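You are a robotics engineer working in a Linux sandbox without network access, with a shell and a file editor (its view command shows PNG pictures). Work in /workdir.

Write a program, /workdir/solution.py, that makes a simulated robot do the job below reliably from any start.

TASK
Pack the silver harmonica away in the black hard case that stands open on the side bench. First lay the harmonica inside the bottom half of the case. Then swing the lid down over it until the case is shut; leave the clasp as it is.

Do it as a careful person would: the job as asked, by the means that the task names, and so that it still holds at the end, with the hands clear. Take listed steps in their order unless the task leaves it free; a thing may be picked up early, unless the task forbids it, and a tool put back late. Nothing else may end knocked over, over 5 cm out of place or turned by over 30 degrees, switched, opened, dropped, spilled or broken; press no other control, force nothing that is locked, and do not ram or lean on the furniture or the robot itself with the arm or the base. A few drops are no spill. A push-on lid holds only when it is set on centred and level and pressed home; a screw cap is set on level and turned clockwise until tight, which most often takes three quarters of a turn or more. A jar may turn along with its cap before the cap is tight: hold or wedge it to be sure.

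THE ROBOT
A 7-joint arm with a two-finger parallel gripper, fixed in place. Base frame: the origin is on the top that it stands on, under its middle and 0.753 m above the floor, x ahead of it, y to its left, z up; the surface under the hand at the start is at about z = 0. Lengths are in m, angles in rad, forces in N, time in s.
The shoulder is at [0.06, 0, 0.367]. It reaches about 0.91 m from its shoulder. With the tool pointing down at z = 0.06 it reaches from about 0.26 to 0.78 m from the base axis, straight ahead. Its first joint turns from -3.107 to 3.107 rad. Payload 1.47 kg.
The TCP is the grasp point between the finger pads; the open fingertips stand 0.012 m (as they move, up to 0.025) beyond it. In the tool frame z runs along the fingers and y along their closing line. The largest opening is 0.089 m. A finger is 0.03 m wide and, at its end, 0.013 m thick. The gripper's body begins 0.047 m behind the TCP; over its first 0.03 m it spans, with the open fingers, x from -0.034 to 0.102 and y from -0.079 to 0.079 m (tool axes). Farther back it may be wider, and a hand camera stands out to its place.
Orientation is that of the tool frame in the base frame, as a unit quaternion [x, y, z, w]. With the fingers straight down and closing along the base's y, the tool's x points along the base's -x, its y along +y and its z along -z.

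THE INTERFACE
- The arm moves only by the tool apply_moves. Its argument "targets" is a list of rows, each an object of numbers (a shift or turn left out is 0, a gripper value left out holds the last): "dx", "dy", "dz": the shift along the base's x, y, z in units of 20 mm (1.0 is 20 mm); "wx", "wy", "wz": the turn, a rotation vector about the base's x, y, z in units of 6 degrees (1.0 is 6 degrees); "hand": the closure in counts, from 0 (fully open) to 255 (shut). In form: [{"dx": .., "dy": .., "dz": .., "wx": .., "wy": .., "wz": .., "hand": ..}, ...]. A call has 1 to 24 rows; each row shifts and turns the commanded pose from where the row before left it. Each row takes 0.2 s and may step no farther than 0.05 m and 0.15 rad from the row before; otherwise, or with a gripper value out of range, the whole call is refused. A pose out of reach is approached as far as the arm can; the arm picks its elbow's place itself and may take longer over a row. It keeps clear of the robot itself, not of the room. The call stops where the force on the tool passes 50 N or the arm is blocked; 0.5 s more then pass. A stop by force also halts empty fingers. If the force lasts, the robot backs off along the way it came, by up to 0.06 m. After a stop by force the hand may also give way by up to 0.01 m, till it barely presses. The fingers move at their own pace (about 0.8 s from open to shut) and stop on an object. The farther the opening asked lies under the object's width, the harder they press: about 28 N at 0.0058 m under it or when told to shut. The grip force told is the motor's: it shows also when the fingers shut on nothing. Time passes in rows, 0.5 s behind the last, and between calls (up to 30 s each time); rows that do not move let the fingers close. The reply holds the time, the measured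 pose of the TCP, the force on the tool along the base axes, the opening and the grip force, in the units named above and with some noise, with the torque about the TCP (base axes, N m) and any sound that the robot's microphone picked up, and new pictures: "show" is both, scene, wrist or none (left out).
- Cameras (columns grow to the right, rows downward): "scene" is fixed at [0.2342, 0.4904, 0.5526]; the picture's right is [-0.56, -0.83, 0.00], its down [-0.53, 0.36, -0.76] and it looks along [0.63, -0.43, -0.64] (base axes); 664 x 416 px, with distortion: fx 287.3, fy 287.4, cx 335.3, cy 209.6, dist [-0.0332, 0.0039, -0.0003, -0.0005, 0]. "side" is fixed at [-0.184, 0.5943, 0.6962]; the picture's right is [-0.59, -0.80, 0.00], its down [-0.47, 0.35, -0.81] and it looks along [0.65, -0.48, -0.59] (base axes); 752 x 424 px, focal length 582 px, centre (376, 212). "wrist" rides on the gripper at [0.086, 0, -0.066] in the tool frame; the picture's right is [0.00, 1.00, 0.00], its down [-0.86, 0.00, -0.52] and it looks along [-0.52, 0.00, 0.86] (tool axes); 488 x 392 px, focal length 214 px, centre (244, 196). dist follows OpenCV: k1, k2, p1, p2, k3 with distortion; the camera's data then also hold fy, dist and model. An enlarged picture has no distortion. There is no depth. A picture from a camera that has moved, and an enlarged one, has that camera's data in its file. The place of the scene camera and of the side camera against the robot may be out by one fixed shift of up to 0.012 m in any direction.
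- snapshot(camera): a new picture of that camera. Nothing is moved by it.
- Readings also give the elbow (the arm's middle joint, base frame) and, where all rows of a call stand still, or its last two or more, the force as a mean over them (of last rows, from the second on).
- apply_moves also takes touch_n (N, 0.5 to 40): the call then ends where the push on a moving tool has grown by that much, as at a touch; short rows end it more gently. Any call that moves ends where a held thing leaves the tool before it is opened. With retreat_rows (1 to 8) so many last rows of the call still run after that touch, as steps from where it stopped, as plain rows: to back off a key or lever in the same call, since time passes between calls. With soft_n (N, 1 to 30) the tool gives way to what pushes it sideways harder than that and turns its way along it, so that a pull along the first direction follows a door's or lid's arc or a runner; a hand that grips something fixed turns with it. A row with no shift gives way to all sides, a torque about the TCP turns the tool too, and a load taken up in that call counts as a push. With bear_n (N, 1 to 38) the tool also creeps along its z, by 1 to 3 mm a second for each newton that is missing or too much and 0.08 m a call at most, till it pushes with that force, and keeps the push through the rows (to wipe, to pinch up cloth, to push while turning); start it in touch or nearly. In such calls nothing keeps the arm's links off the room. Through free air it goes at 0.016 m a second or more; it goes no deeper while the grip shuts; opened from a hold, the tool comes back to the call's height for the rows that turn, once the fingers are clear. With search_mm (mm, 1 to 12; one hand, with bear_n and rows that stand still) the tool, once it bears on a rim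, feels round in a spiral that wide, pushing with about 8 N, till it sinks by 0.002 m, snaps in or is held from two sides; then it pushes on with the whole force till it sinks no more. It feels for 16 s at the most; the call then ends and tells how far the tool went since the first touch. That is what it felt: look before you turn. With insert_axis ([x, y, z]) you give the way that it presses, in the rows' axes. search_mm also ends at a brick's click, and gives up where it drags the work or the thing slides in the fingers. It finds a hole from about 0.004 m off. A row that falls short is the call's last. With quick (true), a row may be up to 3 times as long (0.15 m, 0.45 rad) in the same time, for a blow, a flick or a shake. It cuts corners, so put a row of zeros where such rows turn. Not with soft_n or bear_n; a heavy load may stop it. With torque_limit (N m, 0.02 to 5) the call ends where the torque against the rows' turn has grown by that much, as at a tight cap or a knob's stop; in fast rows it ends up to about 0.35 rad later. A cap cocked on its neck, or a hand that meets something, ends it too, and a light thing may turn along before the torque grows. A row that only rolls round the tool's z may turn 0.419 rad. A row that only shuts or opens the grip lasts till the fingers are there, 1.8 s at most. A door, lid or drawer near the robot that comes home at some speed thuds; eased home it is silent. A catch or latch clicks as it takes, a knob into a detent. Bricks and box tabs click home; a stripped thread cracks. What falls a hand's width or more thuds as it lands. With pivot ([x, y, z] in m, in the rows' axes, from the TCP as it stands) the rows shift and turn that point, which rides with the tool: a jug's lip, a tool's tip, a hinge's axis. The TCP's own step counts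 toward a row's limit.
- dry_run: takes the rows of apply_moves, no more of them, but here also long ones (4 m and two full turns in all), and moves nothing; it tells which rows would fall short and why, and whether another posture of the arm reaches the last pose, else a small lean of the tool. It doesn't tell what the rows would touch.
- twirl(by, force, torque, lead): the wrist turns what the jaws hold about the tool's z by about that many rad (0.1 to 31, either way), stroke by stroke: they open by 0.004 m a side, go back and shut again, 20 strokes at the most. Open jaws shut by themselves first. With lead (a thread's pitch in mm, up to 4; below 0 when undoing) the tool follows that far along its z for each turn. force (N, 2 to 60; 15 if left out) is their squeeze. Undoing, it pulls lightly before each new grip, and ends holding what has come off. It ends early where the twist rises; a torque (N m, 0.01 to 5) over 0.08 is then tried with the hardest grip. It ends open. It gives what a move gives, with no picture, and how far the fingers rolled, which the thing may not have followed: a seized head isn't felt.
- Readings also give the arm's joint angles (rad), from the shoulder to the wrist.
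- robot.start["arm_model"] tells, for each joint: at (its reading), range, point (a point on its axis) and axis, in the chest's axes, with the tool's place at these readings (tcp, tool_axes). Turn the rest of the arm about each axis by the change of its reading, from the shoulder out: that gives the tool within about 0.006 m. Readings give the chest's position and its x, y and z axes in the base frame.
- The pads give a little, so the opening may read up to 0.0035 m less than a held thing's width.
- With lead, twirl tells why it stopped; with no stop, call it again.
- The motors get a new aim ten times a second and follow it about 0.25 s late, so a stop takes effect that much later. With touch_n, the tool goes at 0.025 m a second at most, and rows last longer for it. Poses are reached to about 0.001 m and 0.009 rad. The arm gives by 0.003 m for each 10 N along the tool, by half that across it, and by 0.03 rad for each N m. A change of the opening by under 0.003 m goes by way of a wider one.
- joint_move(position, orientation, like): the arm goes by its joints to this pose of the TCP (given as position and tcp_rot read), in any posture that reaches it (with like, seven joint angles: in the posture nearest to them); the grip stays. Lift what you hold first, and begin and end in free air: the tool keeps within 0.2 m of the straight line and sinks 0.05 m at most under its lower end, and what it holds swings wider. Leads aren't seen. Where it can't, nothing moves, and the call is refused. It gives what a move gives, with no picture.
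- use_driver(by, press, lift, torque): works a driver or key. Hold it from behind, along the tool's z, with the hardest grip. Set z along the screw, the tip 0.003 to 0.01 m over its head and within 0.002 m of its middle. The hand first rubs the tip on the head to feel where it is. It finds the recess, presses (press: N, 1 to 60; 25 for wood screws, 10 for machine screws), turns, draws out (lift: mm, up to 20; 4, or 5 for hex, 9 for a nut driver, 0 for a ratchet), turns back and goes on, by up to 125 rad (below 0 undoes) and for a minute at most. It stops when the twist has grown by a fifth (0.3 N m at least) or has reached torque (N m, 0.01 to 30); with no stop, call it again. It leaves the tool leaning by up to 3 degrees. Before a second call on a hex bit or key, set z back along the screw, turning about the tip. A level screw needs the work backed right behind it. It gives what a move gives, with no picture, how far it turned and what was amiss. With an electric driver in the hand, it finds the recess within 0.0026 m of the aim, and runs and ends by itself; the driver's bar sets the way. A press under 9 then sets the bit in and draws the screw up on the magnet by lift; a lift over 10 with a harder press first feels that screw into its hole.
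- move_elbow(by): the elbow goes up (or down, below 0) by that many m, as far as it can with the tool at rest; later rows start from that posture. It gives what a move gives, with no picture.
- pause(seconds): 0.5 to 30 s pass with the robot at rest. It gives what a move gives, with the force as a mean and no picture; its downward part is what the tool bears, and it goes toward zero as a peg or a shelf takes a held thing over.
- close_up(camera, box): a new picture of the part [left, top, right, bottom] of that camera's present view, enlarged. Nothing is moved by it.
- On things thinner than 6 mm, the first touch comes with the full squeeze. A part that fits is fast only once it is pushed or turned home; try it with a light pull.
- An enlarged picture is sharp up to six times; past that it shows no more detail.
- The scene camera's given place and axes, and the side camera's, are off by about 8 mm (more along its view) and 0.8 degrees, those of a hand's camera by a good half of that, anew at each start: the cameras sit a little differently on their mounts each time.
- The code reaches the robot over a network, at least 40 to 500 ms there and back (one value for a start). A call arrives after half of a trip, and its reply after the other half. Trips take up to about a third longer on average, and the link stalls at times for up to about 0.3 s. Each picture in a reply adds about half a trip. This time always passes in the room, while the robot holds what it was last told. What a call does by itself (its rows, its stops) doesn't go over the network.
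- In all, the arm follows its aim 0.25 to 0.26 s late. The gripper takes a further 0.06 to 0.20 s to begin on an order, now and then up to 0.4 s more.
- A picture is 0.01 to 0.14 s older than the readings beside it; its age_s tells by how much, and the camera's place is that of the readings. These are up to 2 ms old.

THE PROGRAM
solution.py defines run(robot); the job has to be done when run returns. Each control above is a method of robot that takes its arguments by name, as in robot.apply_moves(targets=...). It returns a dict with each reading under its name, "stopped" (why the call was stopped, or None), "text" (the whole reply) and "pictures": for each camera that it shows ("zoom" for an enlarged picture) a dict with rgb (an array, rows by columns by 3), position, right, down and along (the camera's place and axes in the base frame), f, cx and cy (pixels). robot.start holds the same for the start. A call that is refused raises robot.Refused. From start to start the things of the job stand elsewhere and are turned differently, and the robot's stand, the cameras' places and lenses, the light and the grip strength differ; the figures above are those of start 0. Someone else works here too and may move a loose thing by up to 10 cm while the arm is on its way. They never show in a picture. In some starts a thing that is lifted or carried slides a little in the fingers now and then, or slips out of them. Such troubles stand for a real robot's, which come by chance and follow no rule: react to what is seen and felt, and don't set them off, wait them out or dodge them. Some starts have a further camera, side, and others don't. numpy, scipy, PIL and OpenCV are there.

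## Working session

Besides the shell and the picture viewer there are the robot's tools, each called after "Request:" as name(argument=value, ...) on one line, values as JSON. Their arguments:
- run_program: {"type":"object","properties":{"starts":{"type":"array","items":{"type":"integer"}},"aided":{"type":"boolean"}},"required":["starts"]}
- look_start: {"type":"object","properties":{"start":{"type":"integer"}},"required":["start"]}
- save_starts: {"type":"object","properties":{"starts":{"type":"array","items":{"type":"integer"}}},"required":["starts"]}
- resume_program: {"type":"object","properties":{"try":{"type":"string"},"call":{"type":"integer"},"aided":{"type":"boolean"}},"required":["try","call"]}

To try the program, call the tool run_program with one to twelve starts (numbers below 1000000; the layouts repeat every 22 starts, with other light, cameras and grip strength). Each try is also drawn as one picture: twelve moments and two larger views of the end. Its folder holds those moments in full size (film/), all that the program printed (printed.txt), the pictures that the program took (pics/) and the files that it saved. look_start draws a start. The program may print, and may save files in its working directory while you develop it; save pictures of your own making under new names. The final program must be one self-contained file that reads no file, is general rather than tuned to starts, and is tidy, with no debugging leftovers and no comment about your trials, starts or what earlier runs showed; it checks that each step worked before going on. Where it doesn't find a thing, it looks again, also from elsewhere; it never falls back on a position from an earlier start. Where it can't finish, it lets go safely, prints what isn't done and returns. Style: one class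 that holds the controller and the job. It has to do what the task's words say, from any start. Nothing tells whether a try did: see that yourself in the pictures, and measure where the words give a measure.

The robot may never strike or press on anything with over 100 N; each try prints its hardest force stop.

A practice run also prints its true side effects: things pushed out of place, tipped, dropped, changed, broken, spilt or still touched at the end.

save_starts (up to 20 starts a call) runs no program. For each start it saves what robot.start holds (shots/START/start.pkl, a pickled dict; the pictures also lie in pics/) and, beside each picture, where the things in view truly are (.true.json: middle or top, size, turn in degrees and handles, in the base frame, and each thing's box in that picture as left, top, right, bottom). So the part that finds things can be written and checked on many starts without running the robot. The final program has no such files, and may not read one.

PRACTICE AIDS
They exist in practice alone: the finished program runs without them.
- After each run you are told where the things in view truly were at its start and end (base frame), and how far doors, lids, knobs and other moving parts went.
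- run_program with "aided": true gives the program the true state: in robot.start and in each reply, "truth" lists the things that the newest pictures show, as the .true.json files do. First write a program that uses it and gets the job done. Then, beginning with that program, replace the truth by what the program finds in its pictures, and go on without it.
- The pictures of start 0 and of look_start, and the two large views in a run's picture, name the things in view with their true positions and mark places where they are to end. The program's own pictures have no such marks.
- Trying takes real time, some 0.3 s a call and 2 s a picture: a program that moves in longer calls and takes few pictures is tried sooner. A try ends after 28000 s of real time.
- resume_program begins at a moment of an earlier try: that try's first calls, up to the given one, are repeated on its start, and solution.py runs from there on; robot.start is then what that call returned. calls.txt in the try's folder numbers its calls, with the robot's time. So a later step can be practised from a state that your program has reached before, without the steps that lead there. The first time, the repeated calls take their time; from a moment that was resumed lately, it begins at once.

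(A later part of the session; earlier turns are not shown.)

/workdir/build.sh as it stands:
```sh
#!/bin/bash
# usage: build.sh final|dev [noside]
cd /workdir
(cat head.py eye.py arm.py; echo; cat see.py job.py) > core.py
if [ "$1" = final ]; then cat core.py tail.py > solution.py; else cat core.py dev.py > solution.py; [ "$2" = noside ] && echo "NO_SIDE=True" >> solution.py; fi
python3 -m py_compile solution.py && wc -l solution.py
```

Request:
run_program(starts=[176,177,178,179,180,181,182,183,184,185,186,187], aided=false)

```text
start 176: the program ran to its end; ended at 156 s after 81 calls; force stops 0; side effects: none; picture: runs/026_start176/film.png
truly, at the start (base frame, m): harmonica middle [0.511, 0.437, 0.011], turned -155.0 degrees; hard case middle [0.355, 0.259, 0.01], turned -48.0 degrees; hard case lid middle [0.43, 0.327, 0.103], turned to 90.0 degrees (shut 0.0, open 110.0); hard case clasp middle [0.301, 0.189, 0.023], slid to 0.016 (shut 0.0, open 0.016)
truly, at the end (base frame, m): harmonica middle [0.364, 0.261, 0.017], turned 57.0 degrees; hard case middle [0.355, 0.259, 0.01], turned -48.0 degrees; hard case lid middle [0.357, 0.262, 0.034], turned to -0.0 degrees (shut 0.0, open 110.0); hard case clasp middle [0.301, 0.189, 0.023], slid to 0.016 (shut 0.0, open 0.016); record button middle [0.403, 0.077, 0.032], slid to -0.0 (shut 0.0, open 0.002); clap pad middle [0.489, 0.197, 0.035], slid to -0.0 (shut 0.0, open 0.002); recorder phantom power button middle [0.389, 0.056, 0.032], slid to -0.0 (shut 0.0, open 0.002); play button middle [0.375, 0.036, 0.032], slid to -0.0 (shut 0.0, open 0.002); hat pad middle [0.525, 0.226, 0.035], slid to -0.0 (shut 0.0, open 0.002); start button middle [0.525, 0.135, 0.034],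 slid to -0.0 (shut 0.0, open 0.002); field recorder middle [0.41, 0.042, 0.015], turned -124.0 degrees; tempo knob middle [0.556, 0.158, 0.039], turned to 135.0 degrees (shut 0.0, open 270.0); snare pad middle [0.561, 0.255, 0.035], slid to -0.0 (shut 0.0, open 0.002); drum machine middle [0.566, 0.212, 0.017], turned -141.0 degrees; headphone plug middle [0.278, -0.019, 0.006], turned 45.0 degrees; kick pad middle [0.597, 0.284, 0.035], slid to -0.0 (shut 0.0, open 0.002)
truly, parts that move: hard case lid turns from 0 (shut) to 110 (open) degrees: 90 at the start, -0 to 90 on the way, -0 at the end; hard case clasp slides from 0 (shut) to 16 (open) mm: 16 at the start, 16 to 16 on the way, 16 at the end; record button slides from 0 (shut) to 2 (open) mm: -0 at the start, -0 to -0 on the way, -0 at the end; clap pad slides from 0 (shut) to 2 (open) mm: -0 at the start, -0 to -0 on the way, -0 at the end; play button slides from 0 (shut) to 2 (open) mm: -0 at the start, -0 to -0 on the way, -0 at the end; hat pad slides from 0 (shut) to 2 (open) mm: -0 at the start, -0 to -0 on the way, -0 at the end; start button slides from 0 (shut) to 2 (open) mm: -0 at the start, -0 to -0 on the way, -0 at the end; tempo knob turns from 0 (shut) to 270 (open) degrees: 135 at the start, 135 to 135 on the way, 135 at the end
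The harmonica is in the case, and the lid is shut.

start 177: the program ran to its end; ended at 136 s after 65 calls; force stops 0; side effects: none; picture: runs/026_start177/film.png
truly, at the start (base frame, m): harmonica middle [0.526, 0.54, 0.011], turned -138.0 degrees; hard case middle [0.198, 0.343, 0.01], turned 52.0 degrees; hard case lid middle [0.118, 0.404, 0.103], turned to 90.0 degrees (shut 0.0, open 110.0); hard case clasp middle [0.276, 0.302, 0.023], slid to 0.016 (shut 0.0, open 0.016); hat pad middle [0.454, 0.226, 0.035], slid to -0.0 (shut 0.0, open 0.002); snare pad middle [0.49, 0.255, 0.035], slid to -0.0 (shut 0.0, open 0.002); clap pad middle [0.419, 0.197, 0.035], slid to -0.0 (shut 0.0, open 0.002); kick pad middle [0.526, 0.284, 0.035], slid to -0.0 (shut 0.0, open 0.002); orange usb stick middle [0.532, 0.373, 0.004], turned -135.0 degrees; drum machine middle [0.495, 0.212, 0.017], turned -141.0 degrees; tempo knob middle [0.485, 0.158, 0.039], turned to 135.0 degrees (shut 0.0, open 270.0)
truly, at the end (base frame, m): harmonica middle [0.195, 0.349, 0.017], turned 112.0 degrees; hard case middle [0.198, 0.343, 0.01], turned 52.0 degrees; hard case lid middle [0.195, 0.344, 0.034], turned to -0.0 degrees (shut 0.0, open 110.0); hard case clasp middle [0.276, 0.302, 0.023], slid to 0.016 (shut 0.0, open 0.016); clap pad middle [0.419, 0.197, 0.035], slid to -0.0 (shut 0.0, open 0.002); recorder power switch middle [0.3, 0.076, 0.033], slid to 0.0 (shut 0.0, open 0.011); hat pad middle [0.454, 0.226, 0.035], slid to -0.0 (shut 0.0, open 0.002); record button middle [0.333, 0.077, 0.032], slid to -0.0 (shut 0.0, open 0.002); snare pad middle [0.49, 0.255, 0.035], slid to -0.0 (shut 0.0, open 0.002); recorder phantom power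 button middle [0.319, 0.056, 0.032], slid to -0.0 (shut 0.0, open 0.002); play button middle [0.305, 0.036, 0.032], slid to -0.0 (shut 0.0, open 0.002)
truly, parts that move: hard case lid turns from 0 (shut) to 110 (open) degrees: 90 at the start, -0 to 90 on the way, -0 at the end; hard case clasp slides from 0 (shut) to 16 (open) mm: 16 at the start, 16 to 16 on the way, 16 at the end; hat pad slides from 0 (shut) to 2 (open) mm: -0 at the start, -0 to -0 on the way, -0 at the end; snare pad slides from 0 (shut) to 2 (open) mm: -0 at the start, -0 to -0 on the way, -0 at the end; clap pad slides from 0 (shut) to 2 (open) mm: -0 at the start, -0 to -0 on the way, -0 at the end; kick pad slides from 0 (shut) to 2 (open) mm: -0 at the start, -0 to -0 on the way, -0 at the end; tempo knob turns from 0 (shut) to 270 (open) degrees: 135 at the start, 135 to 135 on the way, 135 at the end; recorder power switch slides from 0 (shut) to 11 (open) mm: 0 at the start, 0 to 0 on the way, 0 at the end
The harmonica is in the case, and the lid is shut.

start 178: the program ran to its end; ended at 155 s after 66 calls; force stops 0; side effects: none; picture: runs/026_start178/film.png
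truly, at the start (base frame, m): harmonica middle [0.554, 0.381, 0.011], turned 59.0 degrees; hard case middle [0.364, 0.305, 0.01], turned -31.0 degrees; hard case lid middle [0.416, 0.392, 0.103], turned to 90.0 degrees (shut 0.0, open 110.0); hard case clasp middle [0.333, 0.223, 0.023], slid to 0.016 (shut 0.0, open 0.016); clap pad middle [0.525, 0.232, 0.035], slid to -0.0 (shut 0.0, open 0.002)
truly, at the end (base frame, m): harmonica middle [0.365, 0.308, 0.017], turned -76.0 degrees; hard case middle [0.364, 0.305, 0.01], turned -31.0 degrees; hard case lid middle [0.366, 0.308, 0.034], turned to -0.0 degrees (shut 0.0, open 110.0); hard case clasp middle [0.333, 0.223, 0.023], slid to 0.016 (shut 0.0, open 0.016); recorder power switch middle [0.407, 0.111, 0.033], slid to 0.0 (shut 0.0, open 0.011); record button middle [0.439, 0.113, 0.032], slid to -0.0 (shut 0.0, open 0.002); recorder phantom power button middle [0.425, 0.092, 0.032], slid to -0.0 (shut 0.0, open 0.002); clap pad middle [0.525, 0.232, 0.035], slid to -0.0 (shut 0.0, open 0.002); play button middle [0.411, 0.071, 0.032], slid to -0.0 (shut 0.0, open 0.002); hat pad middle [0.56, 0.261, 0.035], slid to -0.0 (shut 0.0, open 0.002); field recorder middle [0.445, 0.078, 0.015], turned -124.0 degrees; start button middle [0.56, 0.171, 0.034], slid to -0.0 (shut 0.0, open 0.002); tempo knob middle [0.591, 0.193, 0.039], turned to 135.0 degrees (shut 0.0, open 270.0); snare pad middle [0.596, 0.29, 0.035], slid to -0.0 (shut 0.0, open 0.002); headphone plug middle [0.313, 0.016, 0.006], turned 45.0 degrees; drum machine middle [0.601, 0.248, 0.017], turned -141.0 degrees
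truly, parts that move: hard case lid turns from 0 (shut) to 110 (open) degrees: 90 at the start, -0 to 90 on the way, -0 at the end; hard case clasp slides from 0 (shut) to 16 (open) mm: 16 at the start, 16 to 16 on the way, 16 at the end; clap pad slides from 0 (shut) to 2 (open) mm: -0 at the start, -0 to -0 on the way, -0 at the end; recorder power switch slides from 0 (shut) to 11 (open) mm: 0 at the start, 0 to 0 on the way, 0 at the end; record button slides from 0 (shut) to 2 (open) mm: -0 at the start, -0 to -0 on the way, -0 at the end; play button slides from 0 (shut) to 2 (open) mm: -0 at the start, -0 to -0 on the way, -0 at the end; hat pad slides from 0 (shut) to 2 (open) mm: -0 at the start, -0 to -0 on the way, -0 at the end; start button slides from 0 (shut) to 2 (open) mm: -0 at the start, -0 to -0 on the way, -0 at the end
The harmonica is in the case, and the lid is shut.

start 179: the program ran to its end; ended at 117 s after 65 calls; force stops 0; side effects: none; picture: runs/026_start179/film.png
truly, at the start (base frame, m): harmonica middle [0.371, 0.377, 0.011], turned -56.0 degrees; hard case middle [0.296, 0.234, 0.01], turned 40.0 degrees; hard case lid middle [0.231, 0.31, 0.103], turned to 90.0 degrees (shut 0.0, open 110.0)
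truly, at the end (base frame, m): harmonica middle [0.291, 0.24, 0.017], turned -21.0 degrees; hard case middle [0.296, 0.234, 0.01], turned 40.0 degrees; hard case lid middle [0.294, 0.236, 0.034], turned to -0.0 degrees (shut 0.0, open 110.0); hard case clasp middle [0.365, 0.177, 0.023], slid to 0.016 (shut 0.0, open 0.016); recorder power switch middle [0.371, 0.076, 0.033], slid to 0.0 (shut 0.0, open 0.011); record button middle [0.403, 0.077, 0.032], slid to -0.0 (shut 0.0, open 0.002); clap pad middle [0.489, 0.197, 0.035], slid to -0.0 (shut 0.0, open 0.002); recorder phantom power button middle [0.389, 0.056, 0.032], slid to -0.0 (shut 0.0, open 0.002); play button middle [0.375, 0.036, 0.032], slid to -0.0 (shut 0.0, open 0.002); hat pad middle [0.525, 0.226, 0.035], slid to -0.0 (shut 0.0, open 0.002); field recorder middle [0.41, 0.043, 0.015], turned -124.0 degrees; start button middle [0.525, 0.135, 0.034], slid to -0.0 (shut 0.0, open 0.002); snare pad middle [0.561, 0.255, 0.035], slid to -0.0 (shut 0.0, open 0.002); tempo knob middle [0.556, 0.158, 0.039], turned to 135.0 degrees (shut 0.0, open 270.0); headphone plug middle [0.278, -0.019, 0.006], turned 45.0 degrees; drum machine middle [0.566, 0.212, 0.017], turned -141.0 degrees
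truly, parts that move: hard case lid turns from 0 (shut) to 110 (open) degrees: 90 at the start, -0 to 90 on the way, -0 at the end; hard case clasp slides from 0 (shut) to 16 (open) mm: 16 at the start, 16 to 16 on the way, 16 at the end; clap pad slides from 0 (shut) to 2 (open) mm: -0 at the start, -0 to -0 on the way, -0 at the end; recorder power switch slides from 0 (shut) to 11 (open) mm: 0 at the start, 0 to 0 on the way, 0 at the end; hat pad slides from 0 (shut) to 2 (open) mm: -0 at the start, -0 to -0 on the way, -0 at the end; record button slides from 0 (shut) to 2 (open) mm: -0 at the start, -0 to -0 on the way, -0 at the end; recorder phantom power button slides from 0 (shut) to 2 (open) mm: -0 at the start, -0 to -0 on the way, -0 at the end; snare pad slides from 0 (shut) to 2 (open) mm: -0 at the start, -0 to -0 on the way, -0 at the end
The harmonica is in the case, and the lid is shut.

start 180: the program ran to its end; ended at 403 s after 188 calls; force stops 0; side effects: none; picture: runs/026_start180/film.png
truly, at the start (base frame, m): harmonica middle [0.437, 0.526, 0.011], turned -35.0 degrees; hard case middle [0.278, 0.188, 0.01], turned 37.0 degrees; hard case lid middle [0.217, 0.268, 0.103], turned to 90.0 degrees (shut 0.0, open 110.0)
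truly, at the end (base frame, m): harmonica middle [0.275, 0.193, 0.017], turned -23.0 degrees; hard case middle [0.278, 0.188, 0.01], turned 37.0 degrees; hard case lid middle [0.276, 0.19, 0.034], turned to -0.0 degrees (shut 0.0, open 110.0); hard case clasp middle [0.343, 0.129, 0.023], slid to 0.016 (shut 0.0, open 0.016); recorder power switch middle [0.442, 0.147, 0.033], slid to 0.0 (shut 0.0, open 0.011); recorder phantom power button middle [0.46, 0.127, 0.032], slid to -0.0 (shut 0.0, open 0.002); play button middle [0.446, 0.106, 0.032], slid to -0.0 (shut 0.0, open 0.002); record button middle [0.474, 0.148, 0.032], slid to -0.0 (shut 0.0, open 0.002); headphone plug middle [0.348, 0.052, 0.006], turned 45.0 degrees; field recorder middle [0.481, 0.113, 0.015], turned -124.0 degrees; clap pad middle [0.56, 0.268, 0.035], slid to -0.0 (shut 0.0, open 0.002); start button middle [0.596, 0.206, 0.034], slid to -0.0 (shut 0.0, open 0.002); hat pad middle [0.596, 0.296, 0.035], slid to -0.0 (shut 0.0, open 0.002); headphone lead middle [0.36, -0.049, 0.004]; tempo knob middle [0.626, 0.229, 0.039], turned to 135.0 degrees (shut 0.0, open 270.0)
truly, parts that move: hard case lid turns from 0 (shut) to 110 (open) degrees: 90 at the start, -0 to 90 on the way, -0 at the end; hard case clasp slides from 0 (shut) to 16 (open) mm: 16 at the start, 16 to 16 on the way, 16 at the end; recorder power switch slides from 0 (shut) to 11 (open) mm: 0 at the start, 0 to 0 on the way, 0 at the end; recorder phantom power button slides from 0 (shut) to 2 (open) mm: -0 at the start, -0 to -0 on the way, -0 at the end; play button slides from 0 (shut) to 2 (open) mm: -0 at the start, -0 to -0 on the way, -0 at the end; record button slides from 0 (shut) to 2 (open) mm: -0 at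 the start, -0 to -0 on the way, -0 at the end; clap pad slides from 0 (shut) to 2 (open) mm: -0 at the start, -0 to -0 on the way, -0 at the end; start button slides from 0 (shut) to 2 (open) mm: -0 at the start, -0 to -0 on the way, -0 at the end
The harmonica is in the case, and the lid is shut.

start 181: the program ran to its end; ended at 203 s after 100 calls; force stops 0; side effects: none; picture: runs/026_start181/film.png
truly, at the start (base frame, m): harmonica middle [0.533, 0.625, 0.011], turned -96.0 degrees; hard case middle [0.356, 0.285, 0.01], turned 127.0 degrees; hard case lid middle [0.276, 0.224, 0.103], turned to 90.0 degrees (shut 0.0, open 110.0); hard case clasp middle [0.416, 0.35, 0.023], slid to 0.016 (shut 0.0, open 0.016); recorder power switch middle [0.513, 0.217, 0.033], slid to 0.0 (shut 0.0, open 0.011); headphone plug middle [0.419, 0.122, 0.006], turned 45.0 degrees; play button middle [0.517, 0.177, 0.032], slid to -0.0 (shut 0.0, open 0.002); recorder phantom power button middle [0.531, 0.198, 0.032], slid to -0.0 (shut 0.0, open 0.002); record button middle [0.545, 0.219, 0.032], slid to -0.0 (shut 0.0, open 0.002)
truly, at the end (base frame, m): harmonica middle [0.351, 0.28, 0.017], turned -114.0 degrees; hard case middle [0.356, 0.285, 0.01], turned 127.0 degrees; hard case lid middle [0.354, 0.283, 0.034], turned to -0.0 degrees (shut 0.0, open 110.0); hard case clasp middle [0.416, 0.35, 0.023], slid to 0.016 (shut 0.0, open 0.016); recorder power switch middle [0.513, 0.217, 0.033], slid to 0.0 (shut 0.0, open 0.011); play button middle [0.517, 0.177, 0.032], slid to -0.0 (shut 0.0, open 0.002); recorder phantom power button middle [0.531, 0.198, 0.032], slid to -0.0 (shut 0.0, open 0.002); record button middle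 [0.545, 0.219, 0.032], slid to -0.0 (shut 0.0, open 0.002); headphone plug middle [0.419, 0.122, 0.006], turned 45.0 degrees; field recorder middle [0.552, 0.184, 0.015], turned -124.0 degrees; clap pad middle [0.631, 0.338, 0.035], slid to -0.0 (shut 0.0, open 0.002); headphone lead middle [0.431, 0.022, 0.004]; start button middle [0.666, 0.277, 0.034], slid to -0.0 (shut 0.0, open 0.002)
truly, parts that move: hard case lid turns from 0 (shut) to 110 (open) degrees: 90 at the start, -0 to 90 on the way, -0 at the end; hard case clasp slides from 0 (shut) to 16 (open) mm: 16 at the start, 16 to 16 on the way, 16 at the end; recorder power switch slides from 0 (shut) to 11 (open) mm: 0 at the start, 0 to 0 on the way, 0 at the end; play button slides from 0 (shut) to 2 (open) mm: -0 at the start, -0 to -0 on the way, -0 at the end; recorder phantom power button slides from 0 (shut) to 2 (open) mm: -0 at the start, -0 to -0 on the way, -0 at the end; record button slides from 0 (shut) to 2 (open) mm: -0 at the start, -0 to -0 on the way, -0 at the end; clap pad slides from 0 (shut) to 2 (open) mm: -0 at the start, -0 to -0 on the way, -0 at the end; start button slides from 0 (shut) to 2 (open) mm: -0 at the start, -0 to -0 on the way, -0 at the end
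The harmonica is in the case, and the lid is shut.

start 182: the program ran to its end; ended at 124 s after 64 calls; force stops 0; side effects: none; picture: runs/026_start182/film.png
truly, at the start (base frame, m): harmonica middle [0.489, 0.399, 0.011], turned 61.0 degrees; hard case middle [0.194, 0.272, 0.01], turned 36.0 degrees; hard case lid middle [0.134, 0.354, 0.103], turned to 90.0 degrees (shut 0.0, open 110.0)
truly, at the end (base frame, m): harmonica middle [0.189, 0.276, 0.017], turned -86.0 degrees; hard case middle [0.194, 0.272, 0.01], turned 36.0 degrees; hard case lid middle [0.191, 0.274, 0.034], turned to -0.0 degrees (shut 0.0, open 110.0); hard case clasp middle [0.258, 0.211, 0.023], slid to 0.016 (shut 0.0, open 0.016); clap pad middle [0.454, 0.161, 0.035], slid to -0.0 (shut 0.0, open 0.002); recorder power switch middle [0.336, 0.041, 0.033], slid to 0.0 (shut 0.0, open 0.011); hat pad middle [0.49, 0.19, 0.035], slid to -0.0 (shut 0.0, open 0.002); record button middle [0.368, 0.042, 0.032], slid to -0.0 (shut 0.0, open 0.002); snare pad middle [0.526, 0.219, 0.035], slid to -0.0 (shut 0.0, open 0.002); recorder phantom power button middle [0.354, 0.021, 0.032], slid to -0.0 (shut 0.0, open 0.002); play button middle [0.34, 0.0, 0.032], slid to -0.0 (shut 0.0, open 0.002)
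truly, parts that move: hard case lid turns from 0 (shut) to 110 (open) degrees: 90 at the start, -0 to 90 on the way, -0 at the end; hard case clasp slides from 0 (shut) to 16 (open) mm: 16 at the start, 16 to 16 on the way, 16 at the end; clap pad slides from 0 (shut) to 2 (open) mm: -0 at the start, -0 to -0 on the way, -0 at the end; hat pad slides from 0 (shut) to 2 (open) mm: -0 at the start, -0 to -0 on the way, -0 at the end; record button slides from 0 (shut) to 2 (open) mm: -0 at the start, -0 to -0 on the way, -0 at the end; snare pad slides from 0 (shut) to 2 (open) mm: -0 at the start, -0 to -0 on the way, -0 at the end; recorder phantom power button slides from 0 (shut) to 2 (open) mm: -0 at the start, -0 to -0 on the way, -0 at the end; kick pad slides from 0 (shut) to 2 (open) mm: -0 at the start, -0 to -0 on the way, -0 at the end
The harmonica is in the case, and the lid is shut.

start 183: the program ran to its end; ended at 182 s after 85 calls; force stops 0; side effects: none; picture: runs/026_start183/film.png
truly, at the start (base frame, m): harmonica middle [0.554, 0.586, 0.011], turned 98.0 degrees; hard case middle [0.28, 0.333, 0.01], turned -41.0 degrees; hard case lid middle [0.346, 0.409, 0.103], turned to 90.0 degrees (shut 0.0, open 110.0)
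truly, at the end (base frame, m): harmonica middle [0.27, 0.34, 0.017], turned 120.0 degrees; hard case middle [0.281, 0.333, 0.01], turned -41.0 degrees; hard case lid middle [0.282, 0.335, 0.034], turned to -0.0 degrees (shut 0.0, open 110.0); hard case clasp middle [0.236, 0.256, 0.023], slid to 0.016 (shut 0.0, open 0.016); clap pad middle [0.489, 0.197, 0.035], slid to -0.0 (shut 0.0, open 0.002); record button middle [0.403, 0.077, 0.032], slid to -0.0 (shut 0.0, open 0.002); recorder phantom power button middle [0.389, 0.056, 0.032], slid to -0.0 (shut 0.0, open 0.002); play button middle [0.375, 0.036, 0.032], slid to -0.0 (shut 0.0, open 0.002); hat pad middle [0.525, 0.226, 0.035], slid to -0.0 (shut 0.0, open 0.002); field recorder middle [0.41, 0.043, 0.015], turned -124.0 degrees; start button middle [0.525, 0.135, 0.034], slid to -0.0 (shut 0.0, open 0.002); snare pad middle [0.561, 0.255, 0.035], slid to -0.0 (shut 0.0, open 0.002); headphone plug middle [0.278, -0.019, 0.006], turned 45.0 degrees; tempo knob middle [0.556, 0.158, 0.039], turned to 135.0 degrees (shut 0.0, open 270.0)
truly, parts that move: hard case lid turns from 0 (shut) to 110 (open) degrees: 90 at the start, -0 to 90 on the way, -0 at the end; hard case clasp slides from 0 (shut) to 16 (open) mm: 16 at the start, 16 to 16 on the way, 16 at the end; clap pad slides from 0 (shut) to 2 (open) mm: -0 at the start, -0 to -0 on the way, -0 at the end; record button slides from 0 (shut) to 2 (open) mm: -0 at the start, -0 to -0 on the way, -0 at the end; play button slides from 0 (shut) to 2 (open) mm: -0 at the start, -0 to -0 on the way, -0 at the end; hat pad slides from 0 (shut) to 2 (open) mm: -0 at the start, -0 to -0 on the way, -0 at the end; snare pad slides from 0 (shut) to 2 (open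) mm: -0 at the start, -0 to -0 on the way, -0 at the end; recorder phantom power button slides from 0 (shut) to 2 (open) mm: -0 at the start, -0 to -0 on the way, -0 at the end
The harmonica is in the case, and the lid is shut.

start 184: the program ran to its end; ended at 226 s after 110 calls; force stops 0; side effects: none; picture: runs/026_start184/film.png
truly, at the start (base frame, m): harmonica middle [0.452, 0.443, 0.011], turned 39.0 degrees; hard case middle [0.358, 0.287, 0.01], turned -63.0 degrees; hard case lid middle [0.447, 0.334, 0.103], turned to 90.0 degrees (shut 0.0, open 110.0); spray bottle trigger middle [0.291, -0.204, 0.225], turned to -0.0 degrees (shut 0.0, open 20.0); headphone plug middle [0.419, 0.122, 0.006], turned 45.0 degrees; headphone lead middle [0.431, 0.022, 0.004]; play button middle [0.517, 0.177, 0.032], slid to -0.0 (shut 0.0, open 0.002); hard case clasp middle [0.288, 0.233, 0.023], slid to 0.016 (shut 0.0, open 0.016); recorder phantom power button middle [0.531, 0.198, 0.032], slid to -0.0 (shut 0.0, open 0.002); record button middle [0.545, 0.219, 0.032], slid to -0.0 (shut 0.0, open 0.002); sponge middle [0.339, -0.113, 0.016]; field recorder middle [0.552, 0.184, 0.015], turned -124.0 degrees; blue pen middle [0.199, -0.041, 0.005], turned -131.0 degrees; silver headphones middle [0.577, -0.126, 0.041], turned -135.0 degrees
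truly, at the end (base frame, m): harmonica middle [0.364, 0.287, 0.017], turned 177.0 degrees; hard case middle [0.358, 0.287, 0.01], turned -63.0 degrees; hard case lid middle [0.36, 0.289, 0.034], turned to -0.0 degrees (shut 0.0, open 110.0); hard case clasp middle [0.288, 0.233, 0.023], slid to 0.016 (shut 0.0, open 0.016); headphone plug middle [0.419, 0.122, 0.006], turned 45.0 degrees; play button middle [0.517, 0.177, 0.032], slid to -0.0 (shut 0.0, open 0.002); recorder phantom power button middle [0.531, 0.198, 0.032], slid to -0.0 (shut 0.0, open 0.002); record button middle [0.545, 0.219, 0.032], slid to -0.0 (shut 0.0, open 0.002); field recorder middle [0.552, 0.184, 0.015], turned -124.0 degrees; headphone lead middle [0.431, 0.022, 0.004]; clap pad middle [0.631, 0.338, 0.035], slid to -0.0 (shut 0.0, open 0.002)
truly, parts that move: hard case lid turns from 0 (shut) to 110 (open) degrees: 90 at the start, -0 to 90.1 on the way, -0 at the end; spray bottle trigger turns from 0 (shut) to 20 (open) degrees: -0 at the start, -0 to -0 on the way, -0 at the end; play button slides from 0 (shut) to 2 (open) mm: -0 at the start, -0 to -0 on the way, -0 at the end; hard case clasp slides from 0 (shut) to 16 (open) mm: 16 at the start, 16 to 16 on the way, 16 at the end; recorder phantom power button slides from 0 (shut) to 2 (open) mm: -0 at the start, -0 to -0 on the way, -0 at the end; record button slides from 0 (shut) to 2 (open) mm: -0 at the start, -0 to -0 on the way, -0 at the end; clap pad slides from 0 (shut) to 2 (open) mm: -0 at the start, -0 to -0 on the way, -0 at the end; recorder power switch slides from 0 (shut) to 11 (open) mm: 0 at the start, 0 to 0 on the way, 0 at the end
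The harmonica is in the case, and the lid is shut.

start 185: the program ran to its end; ended at 124 s after 64 calls; force stops 0; side effects: none; picture: runs/026_start185/film.png
truly, at the start (base frame, m): harmonica middle [0.421, 0.463, 0.011], turned -50.0 degrees; hard case middle [0.238, 0.317, 0.01], turned -130.0 degrees; hard case lid middle [0.316, 0.253, 0.103], turned to 90.0 degrees (shut 0.0, open 110.0); hard case clasp middle [0.161, 0.36, 0.023], slid to 0.016 (shut 0.0, open 0.016)
truly, at the end (base frame, m): harmonica middle [0.244, 0.313, 0.017], turned -69.0 degrees; hard case middle [0.238, 0.317, 0.01], turned -130.0 degrees; hard case lid middle [0.241, 0.315, 0.034], turned to -0.0 degrees (shut 0.0, open 110.0); hard case clasp middle [0.161, 0.36, 0.023], slid to 0.016 (shut 0.0, open 0.016); record button middle [0.439, 0.113, 0.032], slid to -0.0 (shut 0.0, open 0.002); play button middle [0.411, 0.071, 0.032], slid to -0.0 (shut 0.0, open 0.002); clap pad middle [0.525, 0.232, 0.035], slid to -0.0 (shut 0.0, open 0.002); hat pad middle [0.56, 0.261, 0.035], slid to -0.0 (shut 0.0, open 0.002); field recorder middle [0.445, 0.078, 0.015], turned -124.0 degrees
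truly, parts that move: hard case lid turns from 0 (shut) to 110 (open) degrees: 90 at the start, -0 to 90 on the way, -0 at the end; hard case clasp slides from 0 (shut) to 16 (open) mm: 16 at the start, 16 to 16 on the way, 16 at the end; clap pad slides from 0 (shut) to 2 (open) mm: -0 at the start, -0 to -0 on the way, -0 at the end; record button slides from 0 (shut) to 2 (open) mm: -0 at the start, -0 to -0 on the way, -0 at the end; play button slides from 0 (shut) to 2 (open) mm: -0 at the start, -0 to -0 on the way, -0 at the end; hat pad slides from 0 (shut) to 2 (open) mm: -0 at the start, -0 to -0 on the way, -0 at the end; snare pad slides from 0 (shut) to 2 (open) mm: -0 at the start, -0 to -0 on the way, -0 at the end; kick pad slides from 0 (shut) to 2 (open) mm: -0 at the start, -0 to -0 on the way, -0 at the end
The harmonica is in the case, and the lid is shut.

start 186: the program ran to its end; ended at 142 s after 67 calls; force stops 0; side effects: none; picture: runs/026_start186/film.png
truly, at the start (base frame, m): harmonica middle [0.481, 0.634, 0.011], turned -155.0 degrees; hard case middle [0.3, 0.343, 0.01], turned -15.0 degrees; hard case lid middle [0.326, 0.441, 0.103], turned to 90.0 degrees (shut 0.0, open 110.0); hard case clasp middle [0.293, 0.255, 0.023], slid to 0.016 (shut 0.0, open 0.016); record button middle [0.439, 0.113, 0.032], slid to -0.0 (shut 0.0, open 0.002); play button middle [0.411, 0.071, 0.032], slid to -0.0 (shut 0.0, open 0.002); clap pad middle [0.525, 0.232, 0.035], slid to -0.0 (shut 0.0, open 0.002); field recorder middle [0.445, 0.078, 0.015], turned -124.0 degrees; headphone plug middle [0.313, 0.016, 0.006], turned 45.0 degrees
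truly, at the end (base frame, m): harmonica middle [0.301, 0.345, 0.017], turned -59.0 degrees; hard case middle [0.3, 0.343, 0.01], turned -15.0 degrees; hard case lid middle [0.301, 0.346, 0.034], turned to -0.0 degrees (shut 0.0, open 110.0); hard case clasp middle [0.293, 0.255, 0.023], slid to 0.016 (shut 0.0, open 0.016); record button middle [0.439, 0.113, 0.032], slid to -0.0 (shut 0.0, open 0.002); recorder phantom power button middle [0.425, 0.092, 0.032], slid to -0.0 (shut 0.0, open 0.002); clap pad middle [0.525, 0.232, 0.035], slid to -0.0 (shut 0.0, open 0.002); play button middle [0.411, 0.071, 0.032], slid to -0.0 (shut 0.0, open 0.002); hat pad middle [0.56, 0.261, 0.035], slid to -0.0 (shut 0.0, open 0.002); field recorder middle [0.445, 0.078, 0.015], turned -124.0 degrees; headphone plug middle [0.313, 0.016, 0.006], turned 45.0 degrees; start button middle [0.56, 0.171, 0.034], slid to -0.0 (shut 0.0, open 0.002); snare pad middle [0.596, 0.29, 0.035], slid to -0.0 (shut 0.0, open 0.002)
truly, parts that move: hard case lid turns from 0 (shut) to 110 (open) degrees: 90 at the start, -0 to 90 on the way, -0 at the end; hard case clasp slides from 0 (shut) to 16 (open) mm: 16 at the start, 16 to 16 on the way, 16 at the end; record button slides from 0 (shut) to 2 (open) mm: -0 at the start, -0 to -0 on the way, -0 at the end; play button slides from 0 (shut) to 2 (open) mm: -0 at the start, -0 to -0 on the way, -0 at the end; clap pad slides from 0 (shut) to 2 (open) mm: -0 at the start, -0 to -0 on the way, -0 at the end; hat pad slides from 0 (shut) to 2 (open) mm: -0 at the start, -0 to -0 on the way, -0 at the end; snare pad slides from 0 (shut) to 2 (open) mm: -0 at the start, -0 to -0 on the way, -0 at the end; recorder phantom power button slides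 from 0 (shut) to 2 (open) mm: -0 at the start, -0 to -0 on the way, -0 at the end
The harmonica is in the case, and the lid is shut.

start 187: the program ran to its end; ended at 193 s after 84 calls; force stops 0; side effects: none; picture: runs/026_start187/film.png
truly, at the start (base frame, m): harmonica middle [0.474, 0.423, 0.011], turned 58.0 degrees; hard case middle [0.234, 0.253, 0.01], turned 32.0 degrees; hard case lid middle [0.18, 0.339, 0.103], turned to 90.0 degrees (shut 0.0, open 110.0); clap pad middle [0.489, 0.197, 0.035], slid to -0.0 (shut 0.0, open 0.002); hat pad middle [0.525, 0.226, 0.035], slid to -0.0 (shut 0.0, open 0.002); hard case clasp middle [0.293, 0.187, 0.023], slid to 0.016 (shut 0.0, open 0.016); snare pad middle [0.561, 0.255, 0.035], slid to -0.0 (shut 0.0, open 0.002); start button middle [0.525, 0.135, 0.034], slid to -0.0 (shut 0.0, open 0.002); record button middle [0.403, 0.077, 0.032], slid to -0.0 (shut 0.0, open 0.002); tempo knob middle [0.556, 0.158, 0.039], turned to 135.0 degrees (shut 0.0, open 270.0); recorder phantom power button middle [0.389, 0.056, 0.032], slid to -0.0 (shut 0.0, open 0.002); kick pad middle [0.597, 0.284, 0.035], slid to -0.0 (shut 0.0, open 0.002); drum machine middle [0.566, 0.212, 0.017], turned -141.0 degrees; play button middle [0.375, 0.036, 0.032], slid to -0.0 (shut 0.0, open 0.002); field recorder middle [0.41, 0.042, 0.015], turned -124.0 degrees; orange usb stick middle [0.602, 0.373, 0.004], turned -135.0 degrees
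truly, at the end (base frame, m): harmonica middle [0.23, 0.258, 0.017], turned -29.0 degrees; hard case middle [0.234, 0.253, 0.01], turned 32.0 degrees; hard case lid middle [0.232, 0.255, 0.034], turned to -0.0 degrees (shut 0.0, open 110.0); hard case clasp middle [0.293, 0.187, 0.023], slid to 0.016 (shut 0.0, open 0.016); recorder power switch middle [0.371, 0.076, 0.033], slid to 0.0 (shut 0.0, open 0.011); clap pad middle [0.489, 0.197, 0.035], slid to -0.0 (shut 0.0, open 0.002); record button middle [0.403, 0.077, 0.032], slid to -0.0 (shut 0.0, open 0.002); recorder phantom power button middle [0.389, 0.056, 0.032], slid to -0.0 (shut 0.0, open 0.002); hat pad middle [0.525, 0.226, 0.035], slid to -0.0 (shut 0.0, open 0.002); play button middle [0.375, 0.036, 0.032], slid to -0.0 (shut 0.0, open 0.002); snare pad middle [0.561, 0.255, 0.035], slid to -0.0 (shut 0.0, open 0.002); start button middle [0.525, 0.135, 0.034], slid to -0.0 (shut 0.0, open 0.002); field recorder middle [0.41, 0.042, 0.015], turned -124.0 degrees; tempo knob middle [0.556, 0.158, 0.039], turned to 135.0 degrees (shut 0.0, open 270.0); drum machine middle [0.566, 0.212, 0.017], turned -141.0 degrees; headphone plug middle [0.278, -0.019, 0.006], turned 45.0 degrees
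truly, parts that move: hard case lid turns from 0 (shut) to 110 (open) degrees: 90 at the start, -0 to 90 on the way, -0 at the end; clap pad slides from 0 (shut) to 2 (open) mm: -0 at the start, -0 to -0 on the way, -0 at the end; hat pad slides from 0 (shut) to 2 (open) mm: -0 at the start, -0 to -0 on the way, -0 at the end; hard case clasp slides from 0 (shut) to 16 (open) mm: 16 at the start, 16 to 16 on the way, 16 at the end; snare pad slides from 0 (shut) to 2 (open) mm: -0 at the start, -0 to -0 on the way, -0 at the end; start button slides from 0 (shut) to 2 (open) mm: -0 at the start, -0 to -0 on the way, -0 at the end; record button slides from 0 (shut) to 2 (open) mm: -0 at the start, -0 to -0 on the way, -0 at the end; tempo knob turns from 0 (shut) to 270 (open) degrees: 135 at the start, 135 to 135 on the way, 135 at the end
The harmonica is in the case, and the lid is shut.
```

View /workdir/runs/026_start180/film.png

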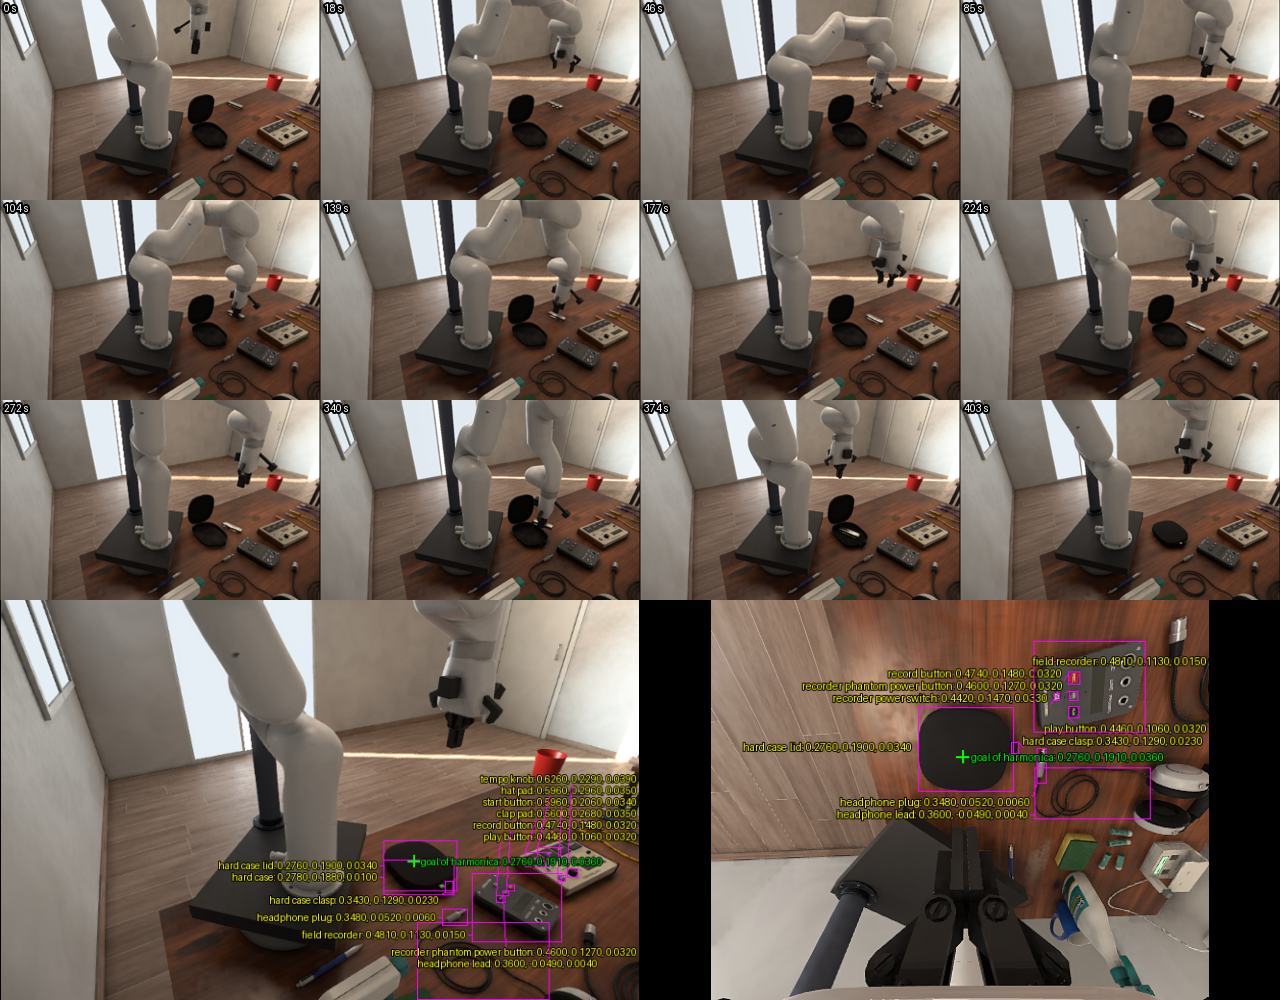

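```bash
cd /workdir && cat > zooms.py <<'E'
import sys,glob,cv2,numpy as np
rows=[]
for d in sys.argv[1:]:
    fs=sorted(glob.glob(d+'/pics/*zoom.png'))
    ims=[cv2.putText(cv2.resize((255*(cv2.imread(f)/255.)**.7).astype(np.uint8),(150,150)),d[-3:]+':'+f[-12:-9],(2,12),0,.45,(0,255,255),1) for f in fs]
    rows+=ims+[np.zeros((150,150,3),np.uint8)]*(len(sys.argv)>2)
rows+=[np.zeros((150,150,3),np.uint8)]*(-len(rows)%8)
cv2.imwrite('pics/m1.png',np.vstack([np.hstack(rows[i:i+8]) for i in range(0,len(rows),8)]))
E
python3 zooms.py runs/026_start{180,176,181,183,184,187}
```

```text
(no output)
```

View /workdir/pics/m1.png

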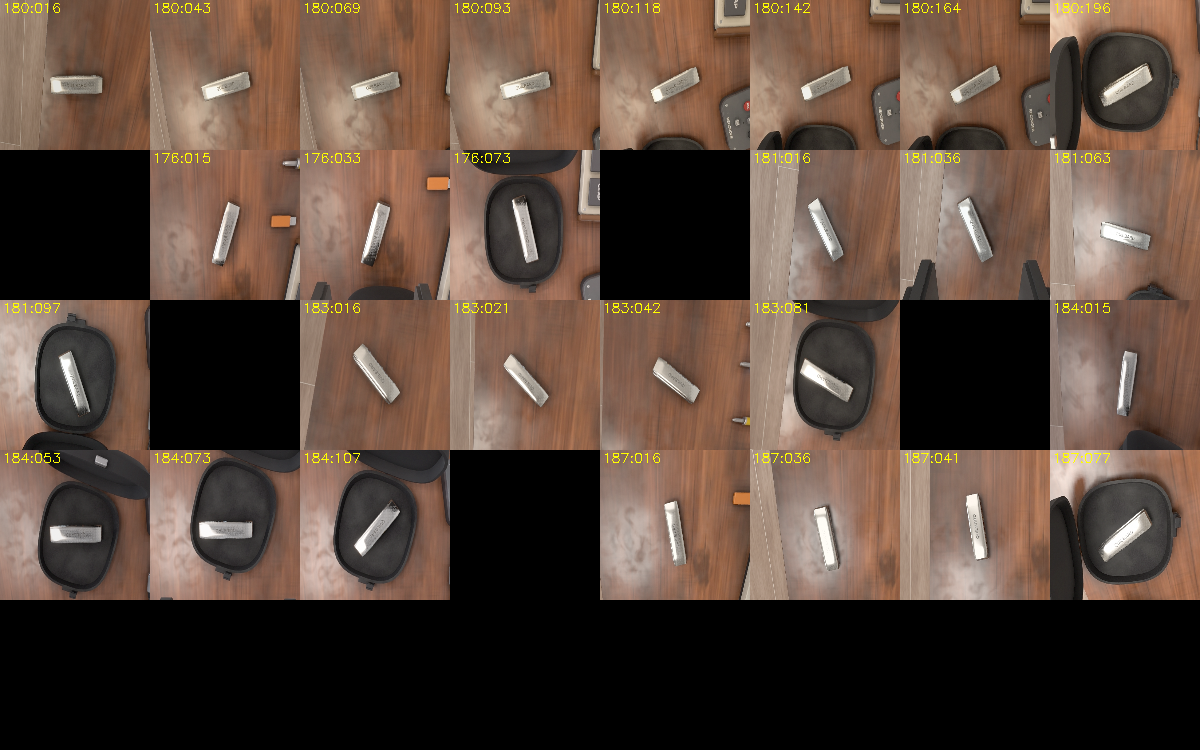

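```bash
cd /workdir && awk '{printf "%s:%s ", $1, substr($4,1,2)}' runs/026_start180/calls.txt | cut -c1-900; ./build.sh dev
```

```text
1:ap 2:jo 3:ap 4:sn 5:jo 6:ap 7:sn 8:sn 9:sn 10:jo 11:ap 12:sn 13:cl 14:ap 15:jo 16:ap 17:dr 18:ap 19:ap 20:sn 21:ap 22:sn 23:ap 24:ap 25:ap 26:dr 27:ap 28:ap 29:ap 30:ap 31:jo 32:ap 33:sn 34:cl 35:jo 36:ap 37:dr 38:ap 39:ap 40:sn 41:ap 42:sn 43:ap 44:ap 45:ap 46:dr 47:ap 48:ap 49:ap 50:ap 51:jo 52:ap 53:sn 54:cl 55:jo 56:ap 57:dr 58:ap 59:ap 60:sn 61:ap 62:sn 63:ap 64:ap 65:ap 66:dr 67:ap 68:ap 69:ap 70:ap 71:jo 72:ap 73:sn 74:cl 75:ap 76:jo 77:ap 78:dr 79:ap 80:ap 81:sn 82:ap 83:sn 84:ap 85:ap 86:ap 87:dr 88:ap 89:ap 90:ap 91:ap 92:jo 93:ap 94:sn 95:cl 96:ap 97:jo 98:ap 99:dr 100:ap 101:ap 102:sn 103:ap 104:sn 105:ap 106:ap 107:ap 108:dr 109:ap 110:ap 111:ap 112:ap 113:jo 114:ap 115:sn 116:cl 117:jo 118:ap 119:dr 120:ap 121:ap 122:sn 123:ap 124:sn 125:ap 126:ap 127:ap 128:dr 129:ap 130:ap 131:ap 132:ap 133:jo 134:ap 135:sn 136:cl 137:ap 138:jo 139:ap 140:dr 141:ap 142:ap 143:sn 144:ap 
1212 solution.py
```

Request:
run_program(starts=[180], aided=true)

```text
start 180: the program ran to its end; ended at 127 s after 64 calls; force stops 0; side effects: none; picture: runs/027_start180/film.png
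truly, at the start (base frame, m): harmonica middle [0.437, 0.526, 0.011], turned -35.0 degrees; hard case middle [0.278, 0.188, 0.01], turned 37.0 degrees; hard case lid middle [0.217, 0.268, 0.103], turned to 90.0 degrees (shut 0.0, open 110.0)
truly, at the end (base frame, m): harmonica middle [0.275, 0.194, 0.017], turned -23.0 degrees; hard case middle [0.278, 0.188, 0.01], turned 37.0 degrees; hard case lid middle [0.276, 0.19, 0.034], turned to -0.0 degrees (shut 0.0, open 110.0); hard case clasp middle [0.343, 0.129, 0.023], slid to 0.016 (shut 0.0, open 0.016); recorder power switch middle [0.442, 0.147, 0.033], slid to 0.0 (shut 0.0, open 0.011); recorder phantom power button middle [0.46, 0.127, 0.032], slid to -0.0 (shut 0.0, open 0.002); play button middle [0.446, 0.106, 0.032], slid to -0.0 (shut 0.0, open 0.002); record button middle [0.474, 0.148, 0.032], slid to -0.0 (shut 0.0, open 0.002); headphone plug middle [0.348, 0.052, 0.006], turned 45.0 degrees; field recorder middle [0.481, 0.113, 0.015], turned -124.0 degrees; clap pad middle [0.56, 0.268, 0.035], slid to -0.0 (shut 0.0, open 0.002); start button middle [0.596, 0.206, 0.034], slid to -0.0 (shut 0.0, open 0.002); hat pad middle [0.596, 0.296, 0.035], slid to -0.0 (shut 0.0, open 0.002); headphone lead middle [0.36, -0.049, 0.004]; tempo knob middle [0.626, 0.229, 0.039], turned to 135.0 degrees (shut 0.0, open 270.0)
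truly, parts that move: hard case lid turns from 0 (shut) to 110 (open) degrees: 90 at the start, -0 to 90 on the way, -0 at the end; hard case clasp slides from 0 (shut) to 16 (open) mm: 16 at the start, 16 to 16 on the way, 16 at the end; recorder power switch slides from 0 (shut) to 11 (open) mm: 0 at the start, 0 to 0 on the way, 0 at the end; recorder phantom power button slides from 0 (shut) to 2 (open) mm: -0 at the start, -0 to -0 on the way, -0 at the end; play button slides from 0 (shut) to 2 (open) mm: -0 at the start, -0 to -0 on the way, -0 at the end; record button slides from 0 (shut) to 2 (open) mm: -0 at the start, -0 to -0 on the way, -0 at the end; clap pad slides from 0 (shut) to 2 (open) mm: -0 at the start, -0 to -0 on the way, -0 at the end; start button slides from 0 (shut) to 2 (open) mm: -0 at the start, -0 to -0 on the way, -0 at the end
The harmonica is in the case, and the lid is shut.
```

```bash
cd /workdir && ./build.sh final && cmp solution.py old/final_b.py && echo same
```

```text
1135 solution.py
same
```

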